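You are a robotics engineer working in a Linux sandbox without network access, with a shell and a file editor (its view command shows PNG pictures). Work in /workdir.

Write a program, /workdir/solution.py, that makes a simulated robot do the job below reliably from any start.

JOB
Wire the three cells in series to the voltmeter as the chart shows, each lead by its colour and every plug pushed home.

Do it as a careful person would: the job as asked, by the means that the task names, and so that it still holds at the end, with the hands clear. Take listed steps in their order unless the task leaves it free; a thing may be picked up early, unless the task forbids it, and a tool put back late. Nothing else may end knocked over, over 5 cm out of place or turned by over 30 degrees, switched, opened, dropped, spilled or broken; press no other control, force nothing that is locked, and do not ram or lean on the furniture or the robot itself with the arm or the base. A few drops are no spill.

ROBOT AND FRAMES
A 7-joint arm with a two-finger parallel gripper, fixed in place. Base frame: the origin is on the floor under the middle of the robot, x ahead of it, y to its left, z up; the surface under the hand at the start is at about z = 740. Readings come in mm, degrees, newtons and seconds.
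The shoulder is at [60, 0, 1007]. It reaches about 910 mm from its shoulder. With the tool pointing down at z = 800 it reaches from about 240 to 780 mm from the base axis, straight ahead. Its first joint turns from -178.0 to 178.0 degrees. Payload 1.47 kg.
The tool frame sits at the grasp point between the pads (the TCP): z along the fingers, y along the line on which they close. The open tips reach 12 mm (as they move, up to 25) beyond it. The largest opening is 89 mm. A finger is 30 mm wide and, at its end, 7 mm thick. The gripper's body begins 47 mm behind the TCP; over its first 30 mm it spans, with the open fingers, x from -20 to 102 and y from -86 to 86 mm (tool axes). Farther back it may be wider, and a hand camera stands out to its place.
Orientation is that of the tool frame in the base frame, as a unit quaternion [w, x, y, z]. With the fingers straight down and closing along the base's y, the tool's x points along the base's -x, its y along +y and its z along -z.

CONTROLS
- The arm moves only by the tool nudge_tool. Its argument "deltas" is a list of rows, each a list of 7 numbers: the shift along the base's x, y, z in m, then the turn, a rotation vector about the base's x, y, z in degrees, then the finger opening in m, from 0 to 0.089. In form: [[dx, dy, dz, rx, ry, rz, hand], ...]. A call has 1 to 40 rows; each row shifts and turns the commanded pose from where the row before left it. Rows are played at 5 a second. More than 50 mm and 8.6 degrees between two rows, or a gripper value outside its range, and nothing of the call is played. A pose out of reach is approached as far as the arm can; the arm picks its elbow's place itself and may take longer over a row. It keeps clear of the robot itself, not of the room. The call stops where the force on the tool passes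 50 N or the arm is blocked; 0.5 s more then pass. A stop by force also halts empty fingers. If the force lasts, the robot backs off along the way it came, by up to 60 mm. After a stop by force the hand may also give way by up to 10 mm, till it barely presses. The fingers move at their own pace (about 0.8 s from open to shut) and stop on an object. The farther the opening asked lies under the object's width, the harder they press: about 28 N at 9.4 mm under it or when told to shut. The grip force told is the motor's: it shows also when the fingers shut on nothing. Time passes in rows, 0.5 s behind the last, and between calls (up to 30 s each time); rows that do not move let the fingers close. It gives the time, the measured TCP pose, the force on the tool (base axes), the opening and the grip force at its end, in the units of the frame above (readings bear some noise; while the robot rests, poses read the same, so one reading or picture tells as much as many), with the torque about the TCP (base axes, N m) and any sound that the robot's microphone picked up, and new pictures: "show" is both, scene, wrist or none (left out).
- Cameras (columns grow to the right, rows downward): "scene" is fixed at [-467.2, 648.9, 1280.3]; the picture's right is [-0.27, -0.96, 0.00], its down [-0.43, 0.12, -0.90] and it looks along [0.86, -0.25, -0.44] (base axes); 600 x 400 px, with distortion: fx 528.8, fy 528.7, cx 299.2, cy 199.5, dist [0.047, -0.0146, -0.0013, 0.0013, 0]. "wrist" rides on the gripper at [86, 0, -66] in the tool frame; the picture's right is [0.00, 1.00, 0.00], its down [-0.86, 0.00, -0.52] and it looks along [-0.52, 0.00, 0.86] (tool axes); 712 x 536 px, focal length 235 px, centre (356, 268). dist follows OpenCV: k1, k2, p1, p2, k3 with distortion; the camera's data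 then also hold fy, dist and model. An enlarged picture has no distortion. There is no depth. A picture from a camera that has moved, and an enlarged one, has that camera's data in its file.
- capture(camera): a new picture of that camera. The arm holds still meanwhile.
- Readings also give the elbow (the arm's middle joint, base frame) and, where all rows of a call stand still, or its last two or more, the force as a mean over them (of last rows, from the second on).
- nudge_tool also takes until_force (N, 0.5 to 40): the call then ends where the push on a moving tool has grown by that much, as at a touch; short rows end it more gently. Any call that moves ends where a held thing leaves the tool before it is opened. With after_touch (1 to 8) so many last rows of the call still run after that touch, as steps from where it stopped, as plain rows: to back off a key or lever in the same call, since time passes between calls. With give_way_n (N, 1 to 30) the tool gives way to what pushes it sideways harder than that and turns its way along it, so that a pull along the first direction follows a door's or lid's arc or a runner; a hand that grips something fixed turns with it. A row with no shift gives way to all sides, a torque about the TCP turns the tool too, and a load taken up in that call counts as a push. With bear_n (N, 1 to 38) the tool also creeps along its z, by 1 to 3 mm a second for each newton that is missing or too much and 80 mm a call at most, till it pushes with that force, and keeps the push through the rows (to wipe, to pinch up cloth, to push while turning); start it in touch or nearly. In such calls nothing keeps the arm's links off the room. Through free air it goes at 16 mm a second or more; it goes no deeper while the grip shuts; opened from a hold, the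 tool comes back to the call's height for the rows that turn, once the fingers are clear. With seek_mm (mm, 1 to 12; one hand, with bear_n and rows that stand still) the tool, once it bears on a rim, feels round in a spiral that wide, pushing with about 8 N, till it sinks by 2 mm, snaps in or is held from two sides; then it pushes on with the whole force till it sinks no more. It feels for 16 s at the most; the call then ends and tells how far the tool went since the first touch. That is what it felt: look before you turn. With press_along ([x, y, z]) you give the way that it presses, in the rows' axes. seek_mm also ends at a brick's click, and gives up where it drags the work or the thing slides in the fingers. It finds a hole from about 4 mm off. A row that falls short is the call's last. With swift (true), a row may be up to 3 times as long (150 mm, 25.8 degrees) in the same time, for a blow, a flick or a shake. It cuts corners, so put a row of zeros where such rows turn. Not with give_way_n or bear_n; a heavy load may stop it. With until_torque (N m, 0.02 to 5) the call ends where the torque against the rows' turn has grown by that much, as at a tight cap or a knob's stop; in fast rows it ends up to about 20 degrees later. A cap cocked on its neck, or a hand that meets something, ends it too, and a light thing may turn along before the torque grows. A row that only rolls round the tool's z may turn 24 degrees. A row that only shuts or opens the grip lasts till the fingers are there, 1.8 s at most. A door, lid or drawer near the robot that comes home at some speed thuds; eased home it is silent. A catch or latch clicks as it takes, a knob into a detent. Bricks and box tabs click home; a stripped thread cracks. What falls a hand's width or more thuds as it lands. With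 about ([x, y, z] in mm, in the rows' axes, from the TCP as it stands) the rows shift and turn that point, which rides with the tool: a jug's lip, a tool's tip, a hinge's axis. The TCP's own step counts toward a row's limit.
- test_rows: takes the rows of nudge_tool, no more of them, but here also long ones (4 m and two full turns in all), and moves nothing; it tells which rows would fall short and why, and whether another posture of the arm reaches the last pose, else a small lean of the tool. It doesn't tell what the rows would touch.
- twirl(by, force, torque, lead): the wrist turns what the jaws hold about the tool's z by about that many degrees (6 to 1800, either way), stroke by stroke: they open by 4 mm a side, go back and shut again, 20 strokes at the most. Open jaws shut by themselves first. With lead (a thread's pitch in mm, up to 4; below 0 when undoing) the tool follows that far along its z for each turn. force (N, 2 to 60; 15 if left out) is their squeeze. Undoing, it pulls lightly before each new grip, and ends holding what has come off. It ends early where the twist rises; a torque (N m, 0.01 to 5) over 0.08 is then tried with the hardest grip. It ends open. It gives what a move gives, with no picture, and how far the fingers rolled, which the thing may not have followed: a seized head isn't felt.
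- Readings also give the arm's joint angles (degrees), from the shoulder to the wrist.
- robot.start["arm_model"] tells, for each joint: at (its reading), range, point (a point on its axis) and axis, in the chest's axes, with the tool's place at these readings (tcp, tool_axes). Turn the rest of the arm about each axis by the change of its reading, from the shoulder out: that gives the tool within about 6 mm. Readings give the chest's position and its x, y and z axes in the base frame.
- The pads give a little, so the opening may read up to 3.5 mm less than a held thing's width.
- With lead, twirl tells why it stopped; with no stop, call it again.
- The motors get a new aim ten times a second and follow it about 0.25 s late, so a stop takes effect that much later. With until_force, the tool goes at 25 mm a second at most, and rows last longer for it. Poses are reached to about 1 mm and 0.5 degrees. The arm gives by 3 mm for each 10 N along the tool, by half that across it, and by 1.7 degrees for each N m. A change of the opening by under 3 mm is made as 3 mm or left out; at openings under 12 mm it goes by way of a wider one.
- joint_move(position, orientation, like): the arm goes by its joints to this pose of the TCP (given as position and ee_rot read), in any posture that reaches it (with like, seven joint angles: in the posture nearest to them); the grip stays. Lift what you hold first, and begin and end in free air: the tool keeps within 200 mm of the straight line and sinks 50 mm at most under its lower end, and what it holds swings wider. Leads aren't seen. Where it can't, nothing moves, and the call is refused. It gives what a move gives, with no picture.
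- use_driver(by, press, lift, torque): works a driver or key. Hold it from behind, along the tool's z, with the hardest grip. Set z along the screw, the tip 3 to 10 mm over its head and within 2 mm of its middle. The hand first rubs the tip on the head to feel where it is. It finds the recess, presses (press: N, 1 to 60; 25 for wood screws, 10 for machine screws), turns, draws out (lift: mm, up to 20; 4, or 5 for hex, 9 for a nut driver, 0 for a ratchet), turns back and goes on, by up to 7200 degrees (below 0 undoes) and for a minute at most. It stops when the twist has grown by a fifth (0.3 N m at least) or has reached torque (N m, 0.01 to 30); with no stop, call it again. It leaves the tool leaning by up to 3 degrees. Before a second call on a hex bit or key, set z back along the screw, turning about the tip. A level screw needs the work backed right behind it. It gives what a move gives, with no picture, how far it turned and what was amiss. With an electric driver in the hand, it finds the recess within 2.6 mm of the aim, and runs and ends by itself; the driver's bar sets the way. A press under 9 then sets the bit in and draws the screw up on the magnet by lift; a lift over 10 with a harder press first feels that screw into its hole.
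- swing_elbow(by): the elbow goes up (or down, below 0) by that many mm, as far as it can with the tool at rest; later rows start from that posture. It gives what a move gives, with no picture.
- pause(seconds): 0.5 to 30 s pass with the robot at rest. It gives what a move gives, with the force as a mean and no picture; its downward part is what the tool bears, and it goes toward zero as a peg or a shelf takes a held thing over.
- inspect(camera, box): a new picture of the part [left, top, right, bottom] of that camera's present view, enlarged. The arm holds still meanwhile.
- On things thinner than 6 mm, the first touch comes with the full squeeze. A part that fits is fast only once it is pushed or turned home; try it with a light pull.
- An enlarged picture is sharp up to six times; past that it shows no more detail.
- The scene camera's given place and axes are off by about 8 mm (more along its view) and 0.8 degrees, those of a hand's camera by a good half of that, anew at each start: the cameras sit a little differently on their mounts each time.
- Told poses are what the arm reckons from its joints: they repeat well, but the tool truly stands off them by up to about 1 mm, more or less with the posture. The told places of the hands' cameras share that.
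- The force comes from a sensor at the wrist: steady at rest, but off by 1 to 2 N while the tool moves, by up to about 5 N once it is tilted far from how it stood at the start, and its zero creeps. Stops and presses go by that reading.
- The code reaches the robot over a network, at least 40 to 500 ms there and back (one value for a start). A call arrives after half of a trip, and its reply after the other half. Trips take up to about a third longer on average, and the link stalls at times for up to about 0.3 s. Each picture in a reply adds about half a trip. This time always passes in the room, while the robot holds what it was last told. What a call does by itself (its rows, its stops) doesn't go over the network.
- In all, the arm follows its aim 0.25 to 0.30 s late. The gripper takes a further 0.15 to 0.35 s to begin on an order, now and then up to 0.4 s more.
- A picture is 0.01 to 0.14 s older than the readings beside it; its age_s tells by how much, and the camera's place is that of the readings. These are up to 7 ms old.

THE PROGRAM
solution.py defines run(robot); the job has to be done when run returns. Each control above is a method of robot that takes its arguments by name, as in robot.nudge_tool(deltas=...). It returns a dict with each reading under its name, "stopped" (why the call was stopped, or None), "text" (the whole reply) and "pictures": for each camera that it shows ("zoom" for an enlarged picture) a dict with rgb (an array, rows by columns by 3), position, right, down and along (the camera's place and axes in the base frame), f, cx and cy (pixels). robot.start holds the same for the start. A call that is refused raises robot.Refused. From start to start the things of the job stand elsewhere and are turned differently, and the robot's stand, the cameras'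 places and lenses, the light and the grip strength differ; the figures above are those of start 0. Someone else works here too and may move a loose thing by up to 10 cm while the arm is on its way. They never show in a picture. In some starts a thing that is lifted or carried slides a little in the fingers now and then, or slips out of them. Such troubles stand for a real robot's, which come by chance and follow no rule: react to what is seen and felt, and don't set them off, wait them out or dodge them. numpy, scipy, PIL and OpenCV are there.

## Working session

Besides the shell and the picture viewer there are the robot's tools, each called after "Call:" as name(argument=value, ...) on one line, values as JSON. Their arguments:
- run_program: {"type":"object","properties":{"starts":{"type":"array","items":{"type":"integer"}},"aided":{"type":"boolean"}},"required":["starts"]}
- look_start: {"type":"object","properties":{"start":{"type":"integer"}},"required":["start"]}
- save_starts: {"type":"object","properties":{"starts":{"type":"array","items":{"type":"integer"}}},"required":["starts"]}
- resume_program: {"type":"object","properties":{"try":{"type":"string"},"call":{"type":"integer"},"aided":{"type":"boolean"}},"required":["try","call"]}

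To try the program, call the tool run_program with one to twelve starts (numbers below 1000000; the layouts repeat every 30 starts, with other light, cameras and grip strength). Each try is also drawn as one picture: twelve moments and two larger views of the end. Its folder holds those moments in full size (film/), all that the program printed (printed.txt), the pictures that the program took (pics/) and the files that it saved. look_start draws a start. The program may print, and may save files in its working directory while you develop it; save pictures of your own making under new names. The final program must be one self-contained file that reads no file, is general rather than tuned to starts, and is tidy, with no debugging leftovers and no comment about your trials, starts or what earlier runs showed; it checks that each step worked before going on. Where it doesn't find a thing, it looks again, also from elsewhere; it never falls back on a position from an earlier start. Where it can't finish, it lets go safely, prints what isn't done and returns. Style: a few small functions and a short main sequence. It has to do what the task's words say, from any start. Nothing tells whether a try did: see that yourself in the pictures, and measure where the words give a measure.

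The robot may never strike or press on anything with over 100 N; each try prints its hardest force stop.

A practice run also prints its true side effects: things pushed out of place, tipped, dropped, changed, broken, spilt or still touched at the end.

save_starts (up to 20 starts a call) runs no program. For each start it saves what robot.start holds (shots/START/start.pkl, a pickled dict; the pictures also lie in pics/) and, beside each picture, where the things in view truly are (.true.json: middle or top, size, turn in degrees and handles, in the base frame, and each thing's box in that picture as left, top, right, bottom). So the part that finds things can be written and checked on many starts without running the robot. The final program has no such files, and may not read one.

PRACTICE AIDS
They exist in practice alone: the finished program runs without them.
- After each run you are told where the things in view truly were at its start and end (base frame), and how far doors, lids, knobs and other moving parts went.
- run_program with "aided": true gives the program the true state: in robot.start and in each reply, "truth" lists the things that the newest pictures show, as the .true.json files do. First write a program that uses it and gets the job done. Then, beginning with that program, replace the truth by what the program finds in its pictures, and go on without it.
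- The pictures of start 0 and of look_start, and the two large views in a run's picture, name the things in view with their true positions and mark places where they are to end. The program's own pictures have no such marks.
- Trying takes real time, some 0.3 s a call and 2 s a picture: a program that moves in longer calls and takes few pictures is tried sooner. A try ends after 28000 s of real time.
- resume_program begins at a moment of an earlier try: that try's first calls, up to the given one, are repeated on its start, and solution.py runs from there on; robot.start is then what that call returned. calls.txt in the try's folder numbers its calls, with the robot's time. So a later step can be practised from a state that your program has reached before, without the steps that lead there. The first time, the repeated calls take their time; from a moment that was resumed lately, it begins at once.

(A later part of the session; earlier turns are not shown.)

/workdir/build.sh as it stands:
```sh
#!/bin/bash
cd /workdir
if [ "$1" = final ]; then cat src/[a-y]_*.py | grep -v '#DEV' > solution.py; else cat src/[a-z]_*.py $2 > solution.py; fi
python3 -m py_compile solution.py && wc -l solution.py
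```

```bash
cd /workdir && cat src/g_plan.py src/h_work.py
```

```text
# Points on the outside of the hand in the tool frame, from slices given as (least x, most x, half width, z).
HAND = np.array([(x, y, z) for low, high, half, z in [
    (-15, 15, 20, 26), (-15, 15, 24, 8), (-15, 15, 30, -8), (-15, 15, 37, -22), (-18, 18, 54, -40),
    (-20, 110, 54, -64), (-38, 110, 54, -80), (-60, 110, 54, -92), (-60, 110, 54, -135)]
    for x in np.linspace(low, high, 7) for y in np.linspace(-half, half, 9)])
HELD = np.array([17.0, 0, -23.5])  # a held plug's middle from the tool: ahead, left, up

Grip = namedtuple("Grip", "plug pose cord cost")
Task = namedtuple("Task", "cost grip side seat")


def clearance(board, seated, pose):
    """Least distance between the hand and the apparatus on the way down to a pose."""
    points = board.local(pose.place + HAND @ tool_axes(pose.yaw, pose.tilt).T)
    points = (points + np.arange(0, 70, 12)[:, None, None] * UP).reshape(-1, 1, 3)
    boxes = solids(seated)
    return np.maximum(boxes[..., 0] - points, points - boxes[..., 1]).max(2).min()


def clutter(sight, colour, pose):
    """How much of other leads lies where the fingertips come down; a cord right across counts about 1."""
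    ahead, left = np.meshgrid(np.arange(-14, 28, 2), np.arange(-24, 25, 2))
    points = pose.place + ahead[..., None] * heading(pose.yaw) + left[..., None] * heading(pose.yaw + 90)
    points[..., 2] = BENCH + 3
    return sight.others(colour, points).sum() / 40


def holding(board, middle, yaw):
    """The tool's pose that holds a plug with this middle and yaw."""
    return Pose(middle - HELD[0] * heading(yaw) - HELD[2] * UP, board.yaw + wrap(yaw - board.yaw), TILT)


def shelter(board, place, sockets):
    """How much the cords from these sockets hang over a place: 1 within the loop of a short lead."""
    u, v, _ = board.local(place)
    spans = [(SOCKETS[name], SOCKETS[name], 0.4) for name in sockets]
    spans += [(SOCKETS[a], SOCKETS[b], 1) for a, b in map(CHART.get, SHORT) if {a, b} <= sockets]
    across = max((most * np.clip(2 + min(u - left, right - u) / 20, 0, 1) for left, right, most in spans), default=0)
    return across * np.clip((v + 170) / 35, 0, 1)


def body_grip(board, seated, plug):
    pose = holding(board, plug.middle, plug.yaw)
    room = clearance(board, seated, pose)
    covered = plug.sight.others(plug.colour, plug.world(list(product(range(-20, 9, 2), (-3, 0, 3), [8])))).mean()
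    cost = clutter(plug.sight, plug.colour, pose) + 25 * covered + 4 * max(0.7 - plug.fit, 0) + max(16 - room, 0)
    return Grip(plug, pose, 0, cost + 8 * shelter(board, plug.middle, seated) ** 2 if room > 3 else np.inf)


def cord_grips(board, seated, plug):
    """Grips along the cord behind a plug, by which the plug can be drawn out."""
    point, yaw, grips = plug.world([TAIL, 0, -5]), plug.yaw, []
    turns = np.arange(-36, 37, 3)
    for length in range(8, 170, 8):
        rays = np.array([point - np.arange(4, 22, 2)[:, None] * heading(yaw + turn) for turn in turns])
        seen = plug.sight.shade(plug.colour, rays).mean(1) - abs(turns) / 250
        if seen.max() < 0.1 and length > 60:
            break
        yaw += turns[np.argmax(seen)]
        point = point - 8 * heading(yaw)
        turn = (yaw - board.yaw + 90) % 180 - 90
        pose = Pose(point - 2 * heading(board.yaw + turn) + 25.5 * UP, board.yaw + turn, 4.0)
        if length >= 24 and clearance(board, seated, pose) > 12 and board.local(point)[1] > BENCH_EDGE + 25:
            cost = 2 * clutter(plug.sight, plug.colour, pose) + 8 * shelter(board, point, seated) ** 2 + length / 150
            grips.append(Grip(plug, pose, length - TAIL, cost))
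    return sorted(grips, key=lambda grip: grip.cost)[:4]


def strain_cost(arm, pose, side):
    strain = arm.posture(pose, side)[1]
    return strain ** 2 if strain < 1.5 else np.inf


def other_ends(plug, loose):
    """The other plug of a short lead, if it is loose: it follows where this one is drawn."""
    return [other for other in loose if other.colour == plug.colour and plug.colour in SHORT and other is not plug]


def crosses(board, plug, u, loose):
    """Whether bringing the plug to u takes it past the loose other end of its lead."""
    return any((SOCKETS[other.socket] - SOCKETS[plug.socket]) * (board.local(other.middle)[0] - u) < 0
               for other in other_ends(plug, loose))


def trapped(board, plug, by, loose):
    """How much wiring the plug 'by' would keep the hand from this one; little if its other end can draw it out."""
    if plug.colour == by.colour:
        return shelter(board, plug.middle, {by.socket})
    sockets = set(CHART[by.colour]) if by.colour in SHORT else {by.socket}
    towed = any(shelter(board, other.middle, sockets) < 0.3 and not crosses(board, other, SOCKETS[other.socket], loose)
                for other in other_ends(plug, loose))
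    return shelter(board, plug.middle, sockets) * (0.1 if towed else 1)


def home(board, socket):
    return holding(board, board.socket(socket) - SHOULDER_AT * board.axes[1], board.yaw)


def tasks_for(arm, board, plug, loose, seated, setbacks):
    """The ways to seat a plug, and to lay it elsewhere if it blocks another lead or is hard to take or to bring."""
    def taking(grip, side):
        tried = sum(np.linalg.norm(place - grip.pose.place) < 20 for place in setbacks)
        return grip.cost + 2.5 * tried + strain_cost(arm, grip.pose, side)

    grip, others = body_grip(board, seated, plug), [other for other in loose if other is not plug]
    take = {side: taking(grip, side) for side in (-1, 1)}
    bring = {side: take[side] + strain_cost(arm, home(board, plug.socket), side) for side in (-1, 1)}
    crossing = 3 * crosses(board, plug, SOCKETS[plug.socket], loose)
    trouble = crossing + 2 * len(other_ends(plug, loose)) + sum(8 * trapped(board, o, plug, loose) for o in others)
    blocks = any(trapped(board, plug, other, loose) > 0.45 for other in others)
    by_cord = cord_grips(board, seated, plug) if min(take.values()) > 2 else []
    for side in (-1, 1):
        yield Task(bring[side] + trouble, grip, side, True)
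        if blocks or min(bring.values()) > take[side] + 2:
            yield Task(take[side] + 5 + crossing, grip, side, False)
        yield from (Task(6 + taking(other, side), other, side, False) for other in by_cord)


def choose(arm, board, loose, seated, setbacks):
    """The easiest next task, or None."""
    tasks = [task for plug in loose for task in tasks_for(arm, board, plug, loose, seated, setbacks)]
    dev_tasks(board, tasks)  #DEV
    return min((task for task in tasks if np.isfinite(task.cost)), key=lambda task: task.cost, default=None)


def detour(arm, board, task, loose, seated):
    """Poses that tow the other end of the held lead round the finished loops, if one lies between."""
    to = SOCKETS[task.grip.plug.socket]
    for other in other_ends(task.grip.plug, loose):
        between = np.linspace(board.local(other.middle)[0], to, 12)
        if any(shelter(board, board.world([u, -100, 0]), seated) > 0.5 for u in between):
            lane = board.local(arm.pose.place)[0], to + 80 * np.sign(to - SOCKETS[other.socket])
            return [arm.eased(board.pose(u, -205, 88, 0, 5), task.side) for u in lane]
    return []


def free_spot(arm, board, task, loose, seated, sights):
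    """The tool's pose that lays the held plug where it is easy to take again and in no other lead's way."""
    plug = task.grip.plug

    def lay(u, v):
        middle = board.world([u, v, 7])
        pose = holding(board, middle, arm.bearing(middle) + 8 * task.side)
        if task.grip.cord:
            pose = Pose(middle - task.grip.cord * board.axes[1] + 22 * UP, board.yaw, task.grip.pose.tilt)
        cost = max(clutter(sight, plug.colour, pose) for sight in sights) + 3 * crosses(board, plug, u, loose)
        cost += 5 * shelter(board, middle, set(SOCKETS) - set(CHART[plug.colour]))
        cost += sum(3 * (np.linalg.norm(other.middle - middle) < (30 if other is plug else 50)) for other in loose)
        cost += np.linalg.norm(middle - plug.middle) / 300 + abs(u - SOCKETS[plug.socket]) / 600
        cost += max(BENCH_EDGE + 30 - (v - task.grip.cord), 0) / 20
        for name in seated & set(CHART[plug.colour]) if plug.colour in SHORT else []:
            cost += max(np.linalg.norm(middle - board.socket(name)) - 200, 0)
            cost += 3 * ((u - SOCKETS[name]) * (SOCKETS[plug.socket] - SOCKETS[name]) < 0)
        return cost, pose

    spots = sorted((lay(u, v) for u in range(-80, 590, 20) for v in (-90, -140, -190)), key=lambda spot: spot[0])
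    return min(spots[:25], key=lambda spot: spot[0] + min(strain_cost(arm, spot[1], task.side), 9))[1]


HOVER = 60.0
SNAG = 7.0  # pull in N at which a carried lead counts as caught
LEVEL = tool_axes(0, TILT)  # turns the tool's frame into that of a held plug: ahead, left, up


def set_back(board, pose, v):
    """The pose moved away from the board as far as v, if it is nearer."""
    return shifted(pose, min(v - board.local(pose.place)[1], 0) * board.axes[1])


def holds_plug(arm):
    return arm.hand == 0 and 11 < arm.reply["opening"] < 21.5


def come_over(arm, board, pose, side):
    """Comes down to hover over a pose; the wrist is wound to its last degrees only down there."""
    hover = shifted(pose, HOVER * UP)
    easy = arm.eased(set_back(board, hover, -70), side)
    return arm.swing(shifted(easy, (BENCH + HIGH - easy.place[2]) * UP), side) and arm.go(easy, hover, step=25)


def aim_at(arm, board, plug, seated):
    """Looks closely at the plug under the hovering hand; gives the pose that takes it, or None."""
    for _ in range(3):
        sight = Sight(arm.zoom(plug.middle, 45), board, seated)
        seen = max((sight.fit(plug.colour, plug.world([-4, 0, 0]), roll) for roll in (0, 45)), key=lambda p: p.fit)
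        dev_hover(plug, seen)  #DEV
        pose = holding(board, seen.middle, seen.yaw)
        if seen.fit < 0.55 or abs(pose.yaw - arm.pose.yaw) > 40 or clearance(board, seated, pose) < 1:
            return None
        if np.linalg.norm(seen.middle - plug.middle) < 8 and abs(wrap(seen.yaw - plug.yaw)) < 12:
            return shifted(pose, 2.5 * UP * (clutter(sight, plug.colour, pose) > 0.3))
        arm.go(shifted(pose, HOVER * UP))
        plug = seen
    return None


def close_on(arm, pose):
    """Comes down to the pose and shuts the fingers, unless they meet something on the way."""
    if arm.go(shifted(pose, 30 * UP), step=15, until_force=5):
        arm.go(pose, step=4, until_force=3)
    if np.linalg.norm(arm.pose.place - pose.place) < 6:
        arm.grip(0)
    dev("grip", arm.reply["opening"], arm.reply["wrist_force"], arm.measured()[0] - pose.place)  #DEV


def take(arm, board, task, seated):
    """Takes hold of the plug or its cord."""
    grip = task.grip
    if not come_over(arm, board, grip.pose, task.side):
        return False
    pose = grip.pose if grip.cord else aim_at(arm, board, grip.plug, seated)
    if pose is not None:
        close_on(arm, pose)
    return arm.reply["opening"] < 6 if grip.cord else holds_plug(arm)


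def carry(arm, *poses):
    """Brings what is held through the poses; stops where the lead is caught or leaves the fingers."""
    return arm.go(*poses, step=12, until_force=SNAG)


def lay_down(arm, board, pose, lead_in=0.0):
    """Puts what is held down at the pose; a lead-in from the board's side makes a trailing plug point there."""
    dev("LAY", board.local(pose.place), pose.yaw - board.yaw)  #DEV
    if not carry(arm, shifted(pose, max(arm.pose.place[2] - pose.place[2], 15) * UP + lead_in * board.axes[1])):
        return False
    arm.go(shifted(pose, 10 * UP), pose, step=8, until_force=4)
    return True


def let_go(arm):
    """Opens the fingers, near the bench if they hold a plug, and lifts them clear of the cords."""
    if holds_plug(arm) and arm.pose.place[2] > BENCH + 40:
        arm.to_height(31, step=8, until_force=3)
    if arm.hand != OPEN:
        arm.grip(OPEN)
    for pull in (SNAG, 15, 30):
        if arm.to_height(200, step=12, until_force=pull):
            break
        arm.shift(-30 * UP, step=8, until_force=4)
        arm.grip(OPEN + 14)
        arm.grip(OPEN)


def find_pin(sample, edge):
    """The side offset and top of the pin's round end where it shows over the body's edge, and how well it fits."""
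    turn = np.radians(np.arange(0, 181, 10))
    normals = np.vstack([np.stack([np.cos(turn), np.sin(turn)], 1), [(1, 0), (-1, 0)] * 2])
    rim = 1.9 * normals - [0, 1.9] - np.outer([0] * len(turn) + [0.4, 0.4, 0.8, 0.8], [0, 1])
    tops = np.array(list(product(np.arange(-3, 3.1, 0.1), edge + np.arange(1, 6, 0.1))))
    inside, outside = (sample(tops[:, None] + rim + way * normals) for way in (-0.25, 0.25))
    step = np.minimum(np.abs(inside - outside).max(2) / outside.mean(2), 0.15) / 0.15
    shown = tops[:, None, 1] + rim[:, 1] > edge + 0.4
    fit = (step * shown).sum(1) / (shown.sum(1) + 4)
    return *tops[np.argmax(fit)], fit.max()


def see_held(arm, colour, reach):
    """The tip in the tool frame and the pitch of the held plug, which stands out by reach; None if it sits badly."""
    tcp, axes = arm.measured()
    frame, tip = LEVEL @ axes.T, HELD + [TIP + reach, 0, 0]
    view = arm.zoom(tcp + (HELD + [8, 0, 0]) @ frame, 30)
    origin, rgb = tcp + tip @ frame, view.balanced()
    across_view = np.array([frame[1], np.cross(origin - view.eye, frame[1]) / np.linalg.norm(origin - view.eye)])
    grid = np.stack(np.meshgrid(np.arange(-5, 5.1, 0.2), np.arange(-14, 14, 0.1)), -1)
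    filled = np.cumsum(view.sample(colour_map(rgb, colour), origin + grid @ across_view) - 0.5, 0)
    row = int(np.percentile(filled.argmax(0), 35))
    edge = grid[row, 0, 1]
    aside, top, fit = find_pin(lambda places: view.sample(rgb, origin + places @ across_view), edge)
    ahead, _, up = frame @ across_view[1]
    pitch = 3.6 * (top - edge - 3.3) - np.degrees(np.arcsin(ahead)) + 23.5 + 0.45 * top
    if arm.reply["opening"] > 17:
        aside, top, fit, pitch = 0, edge + 3.4, 1, 0
    dev_held(arm, view, colour, edge, top - edge, filled[row].mean(), reach, aside, fit, pitch)  #DEV
    if filled[row].mean() < 8 or fit < 0.45 or not -11 < pitch < 7:
        return None
    return (tip + [0, aside, (top - 1.3) / up]) @ LEVEL, min(pitch, 4) if abs(pitch) > 2.5 else 0


def see_hole(arm, board, name):
    """The socket's hole as the camera sees it from just before it, or None."""
    view = arm.zoom(board.socket(name), 25)
    pale = view.picture["rgb"].min(2).astype(np.float32)
    template = rings([2.2, 2.6, 3.1, 3.5], [0, 1, 1, 0.45], 4, 8)
    (du, dh), fit = best_match(face_patch(view, pale, board, name, 10, 8), template, 8)
    dev("hole", name, du, dh, fit)  #DEV
    return board.socket(name) + du * board.axes[0] + dh * UP if fit > 0.45 else None


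def push_home(arm, board):
    """Pushes the held plug in, harder if need be, and tells whether it snapped home."""
    for force in (22, 32):
        arm.shift(30 * board.axes[1], step=2, until_force=force)
        dev("push", force, board.local(arm.measured()[0]), arm.reply["wrist_force"] @ board.axes.T, "snap" in arm.reply["text"])  #DEV
        if "snap" in arm.reply["text"]:
            return True
    return False


def seat(arm, board, plug):
    """Pushes the held plug home in its socket and lets go of it; else keeps it in front of the socket."""
    inward, reach = board.axes[1], 0.0

    def to_go(hole):
        tcp, axes = arm.measured()
        return hole - tcp - axes @ tip

    for higher in (0, 0, 2, -2):
        there = carry(arm, board.pose(SOCKETS[plug.socket], -135, 92, 0, -5))
        held = there and holds_plug(arm) and see_held(arm, plug.colour, reach)
        if not held:
            return False
        tip, tilt = held[0], TILT - held[1]
        ready = Pose(board.socket(plug.socket) - 18 * inward - tool_axes(board.yaw, tilt) @ tip, board.yaw, tilt)
        if not carry(arm, ready):
            return False
        hole = see_hole(arm, board, plug.socket)
        if hole is None:
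            continue
        arm.shift(to_go(hole) - 6 * inward + higher * UP, step=5, until_force=5)
        dev("aim", to_go(hole) @ board.axes.T)  #DEV
        arm.shift((to_go(hole) @ inward + 12) * inward, step=2, until_force=7)
        depth = -to_go(hole) @ inward
        dev("poke", to_go(hole) @ board.axes.T, arm.reply["wrist_force"] @ board.axes.T)  #DEV
        if depth > 4.5 and holds_plug(arm) and ("snap" in arm.reply["text"] or push_home(arm, board)):
            arm.grip(OPEN)
            return True
        if depth < 4.5:
            reach = np.clip(reach - depth + 0.6, -6, 10)
        arm.shift((to_go(hole) @ inward - 12) * inward, step=4)
    return False


def press_again(arm, board, socket, gap):
    """Takes a plug that stands out of its socket and pushes it home."""
    pose = shifted(home(board, socket), -gap * board.axes[1])
    rise(arm)
    if come_over(arm, board, pose, min((-1, 1), key=lambda side: arm.posture(pose, side)[1])):
        close_on(arm, pose)
    if holds_plug(arm):
        arm.shift((gap + 15) * board.axes[1], step=2, until_force=26)
        dev("again", socket, board.local(arm.measured()[0]), "snap" in arm.reply["text"])  #DEV
    arm.grip(OPEN)
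    let_go(arm)


def work(arm, board, seated, setbacks):
    """Seats one more plug, or lays one where it is easier to seat. Tells whether there was anything to try."""
    loose, sights = survey(arm, board, seated)
    task = choose(arm, board, loose, seated, setbacks)
    dev_task(board, task)  #DEV
    if task is None:
        return False
    setbacks.append(task.grip.pose.place)
    if take(arm, board, task, seated):
        origin, lifted = arm.pose, shifted(arm.pose, (15 if task.grip.cord else HOVER) * UP)
        way = detour(arm, board, task, loose, seated) if task.seat else []
        if carry(arm, lifted, set_back(board, lifted, -75), *way) and task.seat and seat(arm, board, task.grip.plug):
            seated.add(task.grip.plug.socket)
        elif task.grip.cord or holds_plug(arm):
            caught = arm.reply["stopped"]
            if caught or not lay_down(arm, board, free_spot(arm, board, task, loose, seated, sights), 25):
                lay_down(arm, board, origin)
    let_go(arm)
    return True


def wire(arm, board):
    """Seats the plugs, looks each one over and mends what is amiss. Gives the sockets that aren't done."""
    seated, setbacks = set(), []
    for passes_left in (2, 1, 0):
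        while len(seated) < len(SOCKETS) and len(setbacks) < 16 and work(arm, board, seated, setbacks):
            pass
        gaps = see_gaps(arm, board)
        print("rounds", len(setbacks), *(f"{gap:.1f}" for gap in gaps.values()))  #DEV
        seated, amiss = set(gaps), [name for name in SOCKETS if gaps.get(name, np.inf) > 1.5]
        if not amiss or not passes_left:
            return amiss
        for name in seated.intersection(amiss):
            press_again(arm, board, name, gaps[name])


def run(robot):
    robot = dev_robot(robot)  #DEV
    arm = Arm(robot)
    board = find_board(arm)
    if board is None:
        print("Not done: the cells and the meter weren't found, so no lead is plugged in.")
        return
    amiss = wire(arm, board)
    print("Not done: no plug is home in " + ", ".join(amiss) + "." if amiss else "All eight plugs are home.")
```

```bash
cd /workdir && cat src/z_dev.py; cat lg.sh; ls; ls runs | tail -20
```

```text
import pickle as _pickle
np.set_printoptions(precision=1, suppress=True, linewidth=200)
_D = {"truth": [], "n": 0, "t": 0, "held": [], "log": open("log.txt", "w")}


def _f(x):
    if isinstance(x, (float, np.floating)):
        return f"{x:.2f}"
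    return str(x)


def dev(*words):
    print(f"{_D['n']:3d} {_D['t']:5.0f}s", *map(_f, words), file=_D["log"], flush=True)


def extra(reply):
    skip = ("time", "position", "ee_rot", "wrist_force", "torque", "opening", "grasp_force", "joint angles", "elbow",
            "chest position", "chest axes", "joints allow a turn about the tool's z of", "truth")
    return [l[:200] for l in reply["text"].split("\n") if l.split(":")[0] not in skip]


class dev_robot:
    def __init__(self, robot):
        self._r, self.start, self.Refused = robot, robot.start, robot.Refused

    def __getattr__(self, name):
        def call(**k):
            try:
                r = getattr(self._r, name)(**k)
            except self._r.Refused as e:
                dev("REFUSED", name, str(e)[:300])
                raise
            _D["n"] += 1
            _D["t"] = r.get("time", _D["t"])
            if r.get("pictures") and "truth" in r:
                _D["truth"] = r["truth"]
            if name == "joint_move":
                dev("  swing like", np.round(k["like"]).astype(int), "got", np.round(r["joint angles"]).astype(int), r["stopped"] or "")
            if "heard" in r["text"]:
                dev("  HEARD", [l for l in r["text"].split("\n") if "heard" in l])
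            return r
        return call


def dev_move(arm, poses, short, options):
    r = arm.reply
    if r["stopped"] or short or "DEVALL" in globals():
        dev("  move", "SHORT" if short and not r["stopped"] else "", (r["stopped"] or "")[:90], "left", poses[-1].place - r["position"], "F", r["wrist_force"], "J", np.round(r["joint angles"]).astype(int), "o", r["opening"], extra(r) if short and not r["stopped"] else "")


def true_plug(colour, place):
    T = [t for t in _D["truth"] if t["name"] == colour + " banana plug"]
    return min(T, key=lambda t: np.linalg.norm(t["centre"] - place), default=None)


def _err(p):
    t = true_plug(p.colour, p.middle)
    if t is None:
        return ""
    e = (p.middle - t["centre"]) @ p.axes.T
    return f"<{e[0]:.1f},{e[1]:.1f},{e[2]:.0f},{wrap(p.yaw - t['yaw'] - 90):.0f}>"


def dev_survey(board, loose, found, sights):
    dev("SURVEY", len(sights), len(found), *[f"{p.colour[:3]}({board.local(p.middle)[0]:.0f},{board.local(p.middle)[1]:.0f},{wrap(p.yaw - board.yaw):.0f}) {p.fit:.2f}" for p in sorted(loose, key=lambda p: p.colour)])


def dev_task(board, task):
    if task:
        dev("TASK", task.grip.plug.colour, board.local(task.grip.plug.middle)[:2].round(), "cord" if task.grip.cord else "", "side", task.side, "->", task.grip.plug.socket if task.seat else "LAY", "cost", task.cost, "grip", task.grip.cost)


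def dev_hover(plug, seen):
    dev("hover", seen.fit, "roll", seen.roll, (seen.middle - plug.middle) @ plug.axes.T, wrap(seen.yaw - plug.yaw), _err(seen), "clutter", clutter(seen.sight, seen.colour, Pose(seen.world([-17, 0, 0]), seen.yaw, 0)))


def _in_hand(arm, colour):
    tcp, axes = arm.measured()
    t = true_plug(colour, tcp + 25 * axes[:, 2])
    if t is None:
        return None, None
    return tool_axes(0, TILT) @ axes.T @ (t["centre"] - tcp) - HELD, t


def dev_held(arm, view, colour, edge, pin, fill, reach, aside, fit, pitch):
    off, t = _in_hand(arm, colour)
    dev("held", colour, f"edge {edge:.1f} pin {pin:.1f} fill {fill:.0f} fit {fit:.2f} p {pitch:.1f} reach {reach:.1f} y {aside:.1f} z {(edge+pin-1.3)/0.917:.1f} true", off, t and (t["yaw"], t["tilt"]), "o", arm.reply["opening"], "J", np.round(arm.reply["joint angles"]).astype(int))
    _D["held"].append((_D["n"], colour, view.picture, arm.mount, arm.measured(), t))
    _pickle.dump(_D["held"], open("held.pkl", "wb"))


def dev_tasks(board, tasks):
    best = {}
    for t in sorted(tasks, key=lambda t: t.cost):
        best.setdefault((t.grip.plug.socket, "s" if t.seat else "c" if t.grip.cord else "l"), t)
    dev("opts", *[f"{k[0]}:{k[1]}{'+' if t.side > 0 else '-'}{t.cost:.1f}" for k, t in best.items()])
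#!/bin/bash
# compact log view: lg.sh run_start [from] [to]
awk -v a=${2:-0} -v b=${3:-99999} '$1>=a && $1<=b' runs/$1/log.txt | grep -v "HEARD \['heard: snap'\]" | sed -e 's/the force on the tool changed by as much as was asked; the commanded po[a-z]*/TOUCH/' -e 's/stopped in row/row/' -e 's/  */ /g' -e 's/\[ /[/g' | cut -c1-${W:-210}
__pycache__
base.py
boards.pkl
build.sh
cal.pkl
col.py
lay.py
lg.sh
lib.py
mont.py
old
pics
runs
sheet.py
shots
side.py
solution.py
src
src_old
start0
t_all.py
t_blk.py
t_blk2.py
t_board.py
t_box.py
t_cal.py
t_cal2.py
t_held.py
t_held0.py
t_held2.py
t_held3.py
t_hov.py
t_ik.py
t_plug.py
t_plug0.py
t_sur.py
tri.py
v
008_start0
009_start0
010_start0
010_start10
010_start15
010_start17
010_start2
010_start22
010_start25
010_start5
011_start0
011_start1
012_start0
012_start1
013_start0
013_start1
013_start14
013_start3
013_start4
013_start8
```

```bash
cd /workdir && python3 - <<'E'
import re
p='src/h_work.py'
s=open(p).read()
s=s.replace("len(setbacks) < 16","len(setbacks) < 20")
open(p,'w').write(s)
E
./build.sh dev; nproc
```

```text
1030 solution.py
2
```

Call:
run_program(starts=[3,4,14,1,2,5,6,23,25,27], aided=true)

```text
start 3: the program ran to its end; ended at 658 s after 301 calls; force stops 0; side effects: none; picture: runs/014_start3/film.png
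truly, at the start (base frame, mm): yellow test lead middle [524.0, 95.0, 743.0]; yellow banana plug middle [488.0, 189.0, 747.0], turned -16.0 degrees; yellow banana plug middle [604.0, 157.0, 747.0], turned -16.0 degrees; blue test lead middle [286.0, 275.0, 744.0]; blue banana plug middle [286.0, 375.0, 747.0], turned -37.0 degrees; blue banana plug middle [382.0, 303.0, 747.0], turned -37.0 degrees; red test lead middle [369.0, 282.0, 743.0]; red banana plug middle [424.0, 367.0, 747.0], turned -69.0 degrees; red banana plug middle [466.0, 254.0, 747.0], turned -70.0 degrees; black test lead middle [433.0, 328.0, 742.0]; black banana plug middle [244.0, 631.0, 747.0], turned -36.0 degrees
truly, at the end (base frame, mm): yellow test lead middle [318.0, 445.0, 772.0]; yellow banana plug middle [345.0, 533.0, 786.0], turned -45.0 degrees; yellow banana plug middle [405.0, 472.0, 786.0], turned -45.0 degrees; blue test lead middle [417.0, 345.0, 774.0]; blue banana plug middle [444.0, 434.0, 786.0], turned -45.0 degrees; blue banana plug middle [505.0, 373.0, 786.0], turned -45.0 degrees; red test lead middle [521.0, 244.0, 768.0]; red banana plug middle [543.0, 335.0, 786.0], turned -45.0 degrees; red banana plug middle [614.0, 263.0, 786.0], turned -45.0 degrees; black test lead middle [430.0, 293.0, 747.0]; black banana plug middle [306.0, 571.0, 786.0], turned -45.0 degrees
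rounds 7 0.0 0.0 0.0 0.0 0.0 0.0 -0.2
rounds 7 0.0 0.0 0.2 0.0 0.0 0.0 0.2
rounds 7 0.2 0.0 -0.2 -0.2 0.0 0.0 0.0
Not done: no plug is home in COM.

start 4: the program ran to its end; ended at 526 s after 205 calls; force stops 0; side effects: none; picture: runs/014_start4/film.png
truly, at the start (base frame, mm): yellow test lead middle [454.0, 168.0, 743.0]; yellow banana plug middle [465.0, 268.0, 747.0], turned -43.0 degrees; yellow banana plug middle [553.0, 186.0, 747.0], turned -43.0 degrees; blue test lead middle [313.0, 347.0, 743.0]; blue banana plug middle [328.0, 446.0, 747.0], turned -45.0 degrees; blue banana plug middle [413.0, 361.0, 747.0], turned -46.0 degrees; red test lead middle [448.0, 339.0, 743.0]; red banana plug middle [456.0, 432.0, 747.0], turned -37.0 degrees; red banana plug middle [552.0, 360.0, 747.0], turned -37.0 degrees; black test lead middle [471.0, 227.0, 742.0]; black banana plug middle [274.0, 523.0, 747.0], turned -31.0 degrees; black banana plug middle [822.0, 154.0, 747.0], turned -34.0 degrees
truly, at the end (base frame, mm): yellow test lead middle [353.0, 480.0, 772.0]; yellow banana plug middle [441.0, 507.0, 786.0], turned -45.0 degrees; blue test lead middle [450.0, 385.0, 770.0]; blue banana plug middle [479.0, 469.0, 786.0], turned -45.0 degrees; blue banana plug middle [540.0, 408.0, 786.0], turned -45.0 degrees; red test lead middle [554.0, 291.0, 762.0]; red banana plug middle [578.0, 370.0, 786.0], turned -45.0 degrees; red banana plug middle [649.0, 299.0, 786.0], turned -45.0 degrees; black test lead middle [414.0, 287.0, 751.0]; black banana plug middle [688.0, 260.0, 786.0], turned -45.0 degrees; wiring chart middle [703.0, 600.0, 873.0], turned -47.0 degrees
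rounds 9 0.5 0.2 0.0 0.0 0.0 0.0 -0.5 -0.5
All eight plugs are home.

start 14: the program ran to its end; ended at 1134 s after 513 calls; force stops 1, the hardest at 50 N; side effects: none; picture: runs/014_start14/film.png
truly, at the start (base frame, mm): yellow test lead middle [472.0, 275.0, 744.0]; yellow banana plug middle [453.0, 374.0, 747.0], turned -26.0 degrees; yellow banana plug middle [561.0, 321.0, 747.0], turned -26.0 degrees; blue test lead middle [237.0, 457.0, 743.0]; blue banana plug middle [261.0, 555.0, 747.0], turned -50.0 degrees; blue banana plug middle [338.0, 463.0, 747.0], turned -50.0 degrees; red test lead middle [429.0, 360.0, 743.0]; red banana plug middle [442.0, 460.0, 747.0], turned -44.0 degrees; red banana plug middle [528.0, 376.0, 747.0], turned -44.0 degrees; black test lead middle [421.0, 369.0, 744.0]; black banana plug middle [339.0, 714.0, 747.0], turned -48.0 degrees; black banana plug middle [782.0, 225.0, 747.0], turned -48.0 degrees
truly, at the end (base frame, mm): yellow test lead middle [355.0, 478.0, 770.0]; yellow banana plug middle [379.0, 567.0, 786.0], turned -45.0 degrees; yellow banana plug middle [441.0, 507.0, 786.0], turned -45.0 degrees; blue test lead middle [452.0, 382.0, 770.0]; blue banana plug middle [479.0, 469.0, 786.0], turned -45.0 degrees; blue banana plug middle [540.0, 408.0, 786.0], turned -45.0 degrees; red test lead middle [556.0, 280.0, 767.0]; red banana plug middle [577.0, 370.0, 786.0], turned -46.0 degrees; red banana plug middle [649.0, 299.0, 786.0], turned -45.0 degrees; black test lead middle [222.0, 364.0, 681.0]; black banana plug middle [342.0, 606.0, 786.0], turned -45.0 degrees; black banana plug middle [288.0, 408.0, 749.0], turned 68.0 degrees
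rounds 20 1.0 -0.2 0.0 0.0 -0.2 1.0 0.0
rounds 20 1.4 0.1 -0.4 -0.1 -0.4 0.6 -0.4
rounds 20 1.5 0.2 0.0 0.0 -0.5 0.8 -0.8
Not done: no plug is home in COM.

start 1: the program ran to its end; ended at 651 s after 282 calls; force stops 0; side effects: none; picture: runs/014_start1/film.png
truly, at the start (base frame, mm): yellow test lead middle [453.0, 289.0, 744.0]; yellow banana plug middle [472.0, 388.0, 747.0], turned -46.0 degrees; yellow banana plug middle [552.0, 301.0, 747.0], turned -47.0 degrees; blue test lead middle [228.0, 487.0, 743.0]; blue banana plug middle [273.0, 575.0, 747.0], turned -65.0 degrees; blue banana plug middle [328.0, 470.0, 747.0], turned -64.0 degrees; red test lead middle [485.0, 274.0, 743.0]; red banana plug middle [503.0, 373.0, 747.0], turned -47.0 degrees; red banana plug middle [585.0, 286.0, 747.0], turned -46.0 degrees; black test lead middle [398.0, 297.0, 742.0]; black banana plug middle [253.0, 615.0, 747.0], turned -44.0 degrees; black banana plug middle [730.0, 161.0, 747.0], turned -46.0 degrees
truly, at the end (base frame, mm): yellow test lead middle [374.0, 473.0, 765.0]; yellow banana plug middle [380.0, 568.0, 786.0], turned -45.0 degrees; yellow banana plug middle [441.0, 507.0, 786.0], turned -45.0 degrees; blue test lead middle [450.0, 385.0, 772.0]; blue banana plug middle [479.0, 469.0, 786.0], turned -45.0 degrees; blue banana plug middle [540.0, 408.0, 786.0], turned -45.0 degrees; red test lead middle [547.0, 301.0, 767.0]; red banana plug middle [578.0, 370.0, 786.0], turned -46.0 degrees; red banana plug middle [649.0, 299.0, 786.0], turned -46.0 degrees; black test lead middle [395.0, 306.0, 751.0]; black banana plug middle [342.0, 606.0, 786.0], turned -45.0 degrees; black banana plug middle [688.0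, 261.0, 786.0], turned -45.0 degrees; wiring chart middle [719.0, 570.0, 873.0], turned -42.0 degrees
rounds 12 1.0 0.5 0.0 0.0 0.2 0.2 0.0 -0.2
All eight plugs are home.

start 2: the program ran to its end; ended at 501 s after 223 calls; force stops 0; side effects: none; picture: runs/014_start2/film.png
truly, at the start (base frame, mm): yellow test lead middle [505.0, 128.0, 744.0]; yellow banana plug middle [495.0, 228.0, 747.0], turned -31.0 degrees; yellow banana plug middle [598.0, 167.0, 747.0], turned -31.0 degrees; blue test lead middle [413.0, 354.0, 744.0]; blue banana plug middle [401.0, 452.0, 747.0], turned -32.0 degrees; blue banana plug middle [510.0, 393.0, 747.0], turned -33.0 degrees; red test lead middle [438.0, 297.0, 746.0]; red banana plug middle [418.0, 395.0, 748.0], turned -25.0 degrees; red banana plug middle [527.0, 345.0, 747.0], turned -26.0 degrees; black test lead middle [440.0, 290.0, 742.0]; black banana plug middle [353.0, 636.0, 747.0], turned -54.0 degrees; black banana plug middle [745.0, 106.0, 747.0], turned -53.0 degrees
truly, at the end (base frame, mm): yellow test lead middle [387.0, 445.0, 773.0]; yellow banana plug middle [415.0, 533.0, 786.0], turned -45.0 degrees; yellow banana plug middle [476.0, 472.0, 786.0], turned -45.0 degrees; blue test lead middle [488.0, 345.0, 773.0]; blue banana plug middle [514.0, 434.0, 786.0], turned -45.0 degrees; blue banana plug middle [575.0, 373.0, 786.0], turned -45.0 degrees; red test lead middle [592.0, 242.0, 772.0]; red banana plug middle [613.0, 335.0, 786.0], turned -45.0 degrees; red banana plug middle [685.0, 263.0, 786.0], turned -45.0 degrees; black test lead middle [415.0, 256.0, 748.0]; black banana plug middle [377.0, 571.0, 786.0], turned -45.0 degrees; black banana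 plug middle [723.0, 225.0, 786.0], turned -45.0 degrees; wiring chart middle [723.0, 553.0, 873.0], turned -40.0 degrees
rounds 9 0.0 -0.2 0.0 0.0 -0.2 0.0 -0.8 -0.8
All eight plugs are home.

start 5: the program ran to its end; ended at 758 s after 327 calls; force stops 0; side effects: none; picture: runs/014_start5/film.png
truly, at the start (base frame, mm): yellow test lead middle [510.0, 271.0, 745.0]; yellow banana plug middle [564.0, 355.0, 747.0], turned -71.0 degrees; yellow banana plug middle [607.0, 243.0, 747.0], turned -69.0 degrees; blue test lead middle [174.0, 541.0, 743.0]; blue banana plug middle [229.0, 625.0, 747.0], turned -68.0 degrees; blue banana plug middle [270.0, 516.0, 747.0], turned -69.0 degrees; red test lead middle [417.0, 378.0, 743.0]; red banana plug middle [432.0, 477.0, 747.0], turned -45.0 degrees; red banana plug middle [517.0, 392.0, 747.0], turned -45.0 degrees; black test lead middle [406.0, 389.0, 744.0]; black banana plug middle [282.0, 739.0, 747.0], turned -32.0 degrees; black banana plug middle [734.0, 278.0, 747.0], turned -39.0 degrees
truly, at the end (base frame, mm): yellow test lead middle [336.0, 574.0, 783.0]; yellow banana plug middle [345.0, 603.0, 786.0], turned 135.0 degrees; yellow banana plug middle [405.0, 543.0, 786.0], turned -45.0 degrees; blue test lead middle [419.0, 419.0, 764.0]; blue banana plug middle [444.0, 504.0, 786.0], turned -45.0 degrees; blue banana plug middle [505.0, 444.0, 786.0], turned -45.0 degrees; red test lead middle [523.0, 317.0, 763.0]; red banana plug middle [543.0, 405.0, 786.0], turned -45.0 degrees; red banana plug middle [614.0, 334.0, 786.0], turned -45.0 degrees; black test lead middle [411.0, 343.0, 751.0]; black banana plug middle [306.0, 642.0, 786.0], turned -45.0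 degrees; black banana plug middle [652.0, 296.0, 786.0], turned -45.0 degrees; wiring chart middle [643.0, 621.0, 873.0], turned -44.0 degrees
rounds 13 1.8 0.0 0.0 0.0 0.0 0.0 -0.5 -0.5
rounds 13 0.2 -0.2 0.0 -0.2 0.0 0.0 -0.5 -0.8
All eight plugs are home.

start 6: the program ran to its end; ended at 570 s after 275 calls; force stops 0; side effects: none; picture: runs/014_start6/film.png
truly, at the start (base frame, mm): yellow test lead middle [591.0, 80.0, 744.0]; yellow banana plug middle [557.0, 174.0, 747.0], turned -19.0 degrees; yellow banana plug middle [673.0, 140.0, 747.0], turned -17.0 degrees; blue test lead middle [244.0, 369.0, 746.0]; blue banana plug middle [262.0, 467.0, 747.0], turned -48.0 degrees; blue banana plug middle [346.0, 381.0, 747.0], turned -48.0 degrees; red test lead middle [349.0, 350.0, 743.0]; red banana plug middle [413.0, 427.0, 747.0], turned -76.0 degrees; red banana plug middle [442.0, 310.0, 747.0], turned -76.0 degrees; black test lead middle [417.0, 256.0, 742.0]; black banana plug middle [231.0, 559.0, 747.0], turned -36.0 degrees; black banana plug middle [760.0, 164.0, 747.0], turned -37.0 degrees
truly, at the end (base frame, mm): yellow test lead middle [355.0, 408.0, 770.0]; yellow banana plug middle [380.0, 497.0, 786.0], turned -45.0 degrees; yellow banana plug middle [441.0, 437.0, 786.0], turned -45.0 degrees; blue test lead middle [452.0, 310.0, 773.0]; blue banana plug middle [479.0, 398.0, 786.0], turned -45.0 degrees; blue banana plug middle [540.0, 338.0, 786.0], turned -45.0 degrees; red test lead middle [557.0, 205.0, 773.0]; red banana plug middle [578.0, 299.0, 786.0], turned -45.0 degrees; red banana plug middle [649.0, 228.0, 786.0], turned -45.0 degrees; black test lead middle [426.0, 238.0, 747.0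]; black banana plug middle [342.0, 536.0, 786.0], turned -45.0 degrees; black banana plug middle [760.0, 164.0, 747.0], turned -37.0 degrees
rounds 8 0.5 0.0 0.0 0.0 0.0 0.0 -0.2
rounds 8 0.2 -0.2 0.0 0.2 -0.2 0.0 0.0
rounds 8 0.5 0.0 -0.2 0.0 -0.2 0.0 -0.5
Not done: no plug is home in COM.

start 23: the program ran to its end; ended at 579 s after 243 calls; force stops 0; side effects: none; picture: runs/014_start23/film.png
truly, at the start (base frame, mm): yellow test lead middle [355.0, 192.0, 743.0]; yellow banana plug middle [365.0, 292.0, 747.0], turned -43.0 degrees; yellow banana plug middle [454.0, 211.0, 747.0], turned -43.0 degrees; blue test lead middle [196.0, 447.0, 743.0]; blue banana plug middle [224.0, 544.0, 747.0], turned -53.0 degrees; blue banana plug middle [297.0, 448.0, 747.0], turned -53.0 degrees; red test lead middle [345.0, 298.0, 743.0]; red banana plug middle [399.0, 379.0, 747.0], turned -71.0 degrees; red banana plug middle [442.0, 276.0, 747.0], turned -67.0 degrees; black test lead middle [360.0, 258.0, 742.0]; black banana plug middle [180.0, 565.0, 747.0], turned -37.0 degrees; black banana plug middle [710.0, 172.0, 747.0], turned -37.0 degrees
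truly, at the end (base frame, mm): yellow test lead middle [284.0, 408.0, 770.0]; yellow banana plug middle [309.0, 497.0, 786.0], turned -45.0 degrees; yellow banana plug middle [370.0, 436.0, 786.0], turned -45.0 degrees; blue test lead middle [381.0, 310.0, 773.0]; blue banana plug middle [408.0, 398.0, 786.0], turned -45.0 degrees; blue banana plug middle [469.0, 338.0, 786.0], turned -45.0 degrees; red test lead middle [486.0, 209.0, 769.0]; red banana plug middle [507.0, 299.0, 786.0], turned -45.0 degrees; red banana plug middle [579.0, 228.0, 786.0], turned -45.0 degrees; black test lead middle [327.0, 272.0, 751.0]; black banana plug middle [271.0, 536.0, 786.0], turned -45.0 degrees; black banana plug middle [617.0, 190.0, 786.0], turned -45.0 degrees; wiring chart middle [624.0, 511.0, 873.0], turned -45.0 degrees
rounds 10 0.0 -0.2 0.0 0.0 -0.2 -0.2 -0.2 0.0
All eight plugs are home.

start 25: the program ran to its end; ended at 537 s after 226 calls; force stops 0; side effects: none; picture: runs/014_start25/film.png
truly, at the start (base frame, mm): yellow test lead middle [493.0, 154.0, 743.0]; yellow banana plug middle [457.0, 248.0, 747.0], turned -16.0 degrees; yellow banana plug middle [573.0, 216.0, 747.0], turned -16.0 degrees; blue test lead middle [272.0, 481.0, 743.0]; blue banana plug middle [304.0, 576.0, 747.0], turned -56.0 degrees; blue banana plug middle [372.0, 477.0, 747.0], turned -56.0 degrees; red test lead middle [502.0, 287.0, 743.0]; red banana plug middle [486.0, 386.0, 747.0], turned -27.0 degrees; red banana plug middle [593.0, 331.0, 747.0], turned -27.0 degrees; black test lead middle [418.0, 443.0, 744.0]; black banana plug middle [250.0, 712.0, 747.0], turned -50.0 degrees; black banana plug middle [677.0, 208.0, 747.0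], turned -50.0 degrees
truly, at the end (base frame, mm): yellow test lead middle [352.0, 480.0, 773.0]; yellow banana plug middle [380.0, 568.0, 786.0], turned -45.0 degrees; yellow banana plug middle [441.0, 507.0, 786.0], turned -45.0 degrees; blue test lead middle [452.0, 382.0, 772.0]; blue banana plug middle [479.0, 469.0, 786.0], turned -45.0 degrees; blue banana plug middle [540.0, 408.0, 786.0], turned -45.0 degrees; red test lead middle [560.0, 278.0, 764.0]; red banana plug middle [578.0, 370.0, 786.0], turned -45.0 degrees; red banana plug middle [649.0, 299.0, 786.0], turned -45.0 degrees; black test lead middle [439.0, 371.0, 754.0]; black banana plug middle [342.0, 606.0, 786.0], turned -45.0 degrees; black banana plug middle [688.0, 260.0, 786.0], turned -45.0 degrees
rounds 10 0.2 0.0 0.2 0.0 0.2 0.2 0.0 -0.2
All eight plugs are home.

start 27: the program ran to its end; ended at 1053 s after 473 calls; force stops 0; side effects: none; picture: runs/014_start27/film.png
truly, at the start (base frame, mm): yellow test lead middle [437.0, 153.0, 743.0]; yellow banana plug middle [470.0, 248.0, 747.0], turned -56.0 degrees; yellow banana plug middle [538.0, 149.0, 747.0], turned -56.0 degrees; blue test lead middle [122.0, 422.0, 743.0]; blue banana plug middle [169.0, 511.0, 747.0], turned -64.0 degrees; blue banana plug middle [221.0, 403.0, 747.0], turned -64.0 degrees; red test lead middle [233.0, 336.0, 743.0]; red banana plug middle [303.0, 409.0, 747.0], turned -80.0 degrees; red banana plug middle [323.0, 290.0, 747.0], turned -80.0 degrees; black test lead middle [278.0, 432.0, 743.0]; black banana plug middle [152.0, 752.0, 747.0], turned -54.0 degrees; black banana plug middle [536.0, 215.0, 747.0], turned -54.0 degrees
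truly, at the end (base frame, mm): yellow test lead middle [256.0, 441.0, 763.0]; yellow banana plug middle [274.0, 533.0, 786.0], turned -45.0 degrees; yellow banana plug middle [335.0, 472.0, 786.0], turned -45.0 degrees; blue test lead middle [301.0, 291.0, 748.0]; blue banana plug middle [264.0, 425.0, 747.0], turned 2.0 degrees; blue banana plug middle [353.0, 182.0, 747.0], turned -164.0 degrees; red test lead middle [452.0, 247.0, 765.0]; red banana plug middle [472.0, 335.0, 786.0], turned -45.0 degrees; red banana plug middle [543.0, 263.0, 786.0], turned -45.0 degrees; black test lead middle [324.0, 342.0, 752.0]; black banana plug middle [236.0, 571.0, 786.0], turned -45.0 degrees; black banana plug middle [582.0, 225.0, 786.0], turned -45.0 degrees
rounds 20 0.0 -0.8 -0.2 0.0 0.8 0.2
rounds 20 -0.2 -0.8 -0.2 0.0 0.8 0.2
rounds 20 -0.2 -1.0 0.0 0.0 0.5 0.0
Not done: no plug is home in Cu2, Zn3.
```

```bash
cd /workdir; for s in 3 6; do echo == $s; ./lg.sh 014_start$s | grep -E "SURVEY|TASK|opts|LAY|cal|gap|HEARD|REF"; done
```

```text
== 3
 5 6s gap 0.16 27.50 -2.25
 13 15s cal [312.2 578. 45.1 -0.2 0.2 -0.3 2.7 -5.1 1.6] [7, 6, 3, 4, 3] 0.08
 13 15s cal [312.4 578.1 45.1 -0.2 0.2 -0.4 2.8 -5.1 1.7] [7, 6, 3, 3, 3] 0.06
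 20 28s REFUSED joint_move it found no way there; nothing moved
 27 48s SURVEY 7 46 bla(-87,-11,10) 0.77 blu(124,-162,8) 0.78 blu(242,-145,8) 0.77 red(227,-71,-25) 0.77 red(337,-121,-25) 0.76 yel(399,-152,29) 0.74 yel(503,-92,30) 0.74
 27 48s opts Zn3:s+3.2 Cu2:s-3.4 Zn1:s-4.3 Cu1:s+4.5 Cu1:l+5.2 Zn1:c-6.2 Zn2:s+6.4 V+:s+7.2 Cu3:s-10.5
 27 48s TASK blue [242. -145.] side 1 -> Zn3 cost 3.23 grip 0.00
 55 112s SURVEY 2 9 bla(-86,-10,10) 0.70 bla(566,94,6) 0.47 blu(125,-155,66) 0.71 red(227,-70,-24) 0.76 red(336,-121,-24) 0.73 yel(399,-151,31) 0.73 yel(503,-92,30) 0.73
 55 112s opts Cu2:s+1.8 Cu1:l+5.2 Zn1:s-5.6 Zn1:c-6.2 COM:c-6.9 V+:s+7.4 Cu1:s+7.8 Zn2:s+9.7 Cu3:s-10.8 COM:s-inf
 55 112s TASK blue [125. -155.] side 1 -> Cu2 cost 1.83 grip 0.07
 92 189s REFUSED joint_move it found no way there; nothing moved
 99 210s SURVEY 7 32 bla(-86,-11,10) 0.78 red(227,-71,-24) 0.77 red(337,-121,-26) 0.76 yel(399,-152,28) 0.73 yel(503,-92,30) 0.73
 99 210s opts Cu1:s+4.3 Zn1:s-4.5 Cu1:l+5.2 Zn1:c-6.2 Zn2:s+6.2 Cu3:c+6.5 V+:s+7.4 Cu3:s-18.7
 99 210s TASK yellow [399. -152.] side 1 -> Cu1 cost 4.30 grip 0.00
123 281s REFUSED joint_move it found no way there; nothing moved
130 301s SURVEY 7 29 bla(-87,-11,9) 0.78 red(227,-71,-24) 0.76 red(336,-121,-25) 0.76 yel(223,-209,-104) 0.73
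130 301s opts Zn2:s-1.3 V+:s+3.2 Zn1:s-4.3 Zn1:c-6.2 Cu3:c+6.5 Cu3:s-14.5
130 301s TASK yellow [223. -209.] side -1 -> Zn2 cost 1.34 grip 1.13
151 350s SURVEY 2 5 bla(-86,-11,9) 0.69 bla(566,93,6) 0.48 red(228,-70,-24) 0.73 red(336,-121,-25) 0.74
151 350s opts V+:s+3.1 Zn1:s-4.3 Zn1:c-6.2 Cu3:c+6.6 COM:c-7.0 Cu3:s-15.9 COM:s-inf
151 350s TASK red [336. -121.] side 1 -> V+ cost 3.11 grip 0.00
174 417s REFUSED joint_move it found no way there; nothing moved
181 437s SURVEY 7 11 bla(-87,-11,12) 0.77 red(316,-144,41) 0.76
181 437s opts Cu3:s+1.2 Zn1:s-6.1 Zn1:c-6.2
181 437s TASK red [316. -144.] side 1 -> Cu3 cost 1.19 grip 0.88
213 504s SURVEY 4 3 bla(-86,-11,11) 0.70 bla(352,144,-143) 0.52
213 504s opts Zn1:s-5.6 Zn1:c-6.2 COM:s-inf
213 504s TASK black [-86. -11.] side -1 -> Zn1 cost 5.61 grip 5.57
243 573s REFUSED joint_move it found no way there; nothing moved
250 593s SURVEY 7 0
250 593s opts
264 610s REFUSED joint_move it found no way there; nothing moved
271 629s SURVEY 7 0
271 629s opts
287 648s SURVEY 4 2 bla(355,141,-142) 0.54
287 648s opts COM:s-inf
== 6
 5 8s gap 0.14 26.10 2.15
 13 16s cal [347.4 542.9 45. -0.2 -0. -0.4 -2.2 -1.8 -10.1] [6, 5, 3, 4, 3] 0.12
 13 16s cal [347.4 542.9 45. -0.2 -0. -0.4 -2.2 -1.8 -10.1] [6, 5, 3, 4, 3] 0.12
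 20 28s REFUSED joint_move it found no way there; nothing moved
 23 34s SURVEY 5 28 bla(-92,-71,9) 0.65 bla(559,22,3) 0.54 blu(-6,-116,-2) 0.69 blu(111,-116,-2) 0.72 red(129,-35,-31) 0.75 red(229,-99,-31) 0.71 yel(411,-113,26) 0.71 yel(516,-54,28) 0.71
 23 34s opts Zn1:s-0.5 V+:l-5.1 Cu1:l+5.1 Zn3:l-5.6 Cu3:c-6.2 COM:c+6.4 Zn3:s+11.6 Cu1:s+12.4 Cu2:s-13.6 Zn2:s+14.6 Cu3:s-19.0 V+:s-inf COM:s-inf
 23 34s TASK black [-92. -71.] side -1 -> Zn1 cost 0.55 grip 0.18
 46 88s REFUSED joint_move it found no way there; nothing moved
 49 93s SURVEY 5 29 bla(557,23,11) 0.56 blu(-7,-88,-1) 0.65 blu(112,-116,0) 0.72 red(129,-35,-31) 0.74 red(229,-99,-31) 0.72 yel(411,-114,26) 0.72 yel(516,-54,29) 0.71
 49 93s opts V+:l-5.1 Cu1:l+5.1 Zn3:l-5.5 Cu3:c-6.2 COM:c+6.4 Zn3:s+11.3 Cu1:s+12.4 Zn2:s+14.6 Cu2:s-15.1 Cu3:s-19.0 V+:s-inf COM:s-inf
 49 93s TASK red [229. -99.] side -1 -> LAY cost 5.11 grip 0.00
 56 113s LAY [313.2 -105.6 30.5] -23.64
 65 138s SURVEY 2 7 bla(556,15,-178) 0.46 blu(-6,-88,16) 0.64 blu(183,-100,-24) 0.69 red(133,-36,18) 0.76 red(321,-88,-30) 0.67 yel(409,-112,27) 0.70 yel(516,-54,29) 0.71
 65 138s opts Zn3:s-3.7 Cu1:s+4.4 Cu1:l+5.1 Zn2:s+6.6 Cu2:s-10.5 V+:s+11.4 Cu3:s+17.6 COM:s-inf
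 65 138s TASK blue [183. -100.] side -1 -> Zn3 cost 3.69 grip 0.39
 95 202s REFUSED joint_move it found no way there; nothing moved
 98 208s SURVEY 5 28 bla(557,23,9) 0.57 blu(101,-132,64) 0.72 red(133,-35,19) 0.76 red(320,-89,-30) 0.71 yel(410,-113,26) 0.72 yel(516,-54,29) 0.71
 98 208s opts Cu2:s+0.7 Cu1:l+5.1 Cu2:l+5.3 Cu3:c+6.2 COM:c+6.4 V+:s+11.3 Cu1:s+12.4 Zn2:s+14.6 Cu3:s+18.3 COM:s-inf
 98 208s TASK blue [101. -132.] side 1 -> Cu2 cost 0.73 grip 0.01
121 255s REFUSED joint_move it found no way there; nothing moved
124 261s SURVEY 5 22 bla(559,23,3) 0.53 red(133,-36,18) 0.75 red(320,-89,-30) 0.72 yel(410,-114,26) 0.72 yel(516,-54,29) 0.71
124 261s opts Cu1:s+4.4 Cu1:l+5.1 Cu3:c+6.2 COM:c+6.4 Zn2:s+6.6 V+:s+11.3 Cu3:s+21.6 COM:s-inf
124 261s TASK yellow [410. -114.] side 1 -> Cu1 cost 4.40 grip 0.00
156 350s SURVEY 2 8 bla(561,16,-163) 0.48 red(133,-35,18) 0.76 red(321,-88,-31) 0.69 yel(232,-177,-74) 0.67
156 350s opts Zn2:s-1.8 V+:s+3.5 Cu3:c+6.3 Cu3:s+13.5 COM:s-inf
156 350s TASK yellow [232. -177.] side -1 -> Zn2 cost 1.79 grip 0.47
186 412s REFUSED joint_move it found no way there; nothing moved
189 418s SURVEY 5 9 bla(558,22,9) 0.60 red(133,-35,18) 0.73 red(320,-88,-31) 0.71
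189 418s opts V+:s+3.4 COM:c+6.4 Cu3:c+7.3 Cu3:s-inf COM:s-inf
189 418s TASK red [320. -88.] side 1 -> V+ cost 3.42 grip 0.00
210 478s SURVEY 2 2 bla(561,17,-167) 0.47 red(311,-196,54) 0.60
210 478s opts Cu3:s+0.8 COM:s-inf
210 478s TASK red [311. -196.] side 1 -> Cu3 cost 0.78 grip 0.49
238 537s SURVEY 2 1 bla(556,15,-179) 0.46
238 537s opts COM:s-inf
250 549s SURVEY 2 1 bla(556,16,-178) 0.46
250 549s opts COM:s-inf
262 562s SURVEY 2 2 bla(562,16,-164) 0.46
262 562s opts COM:s-inf
```

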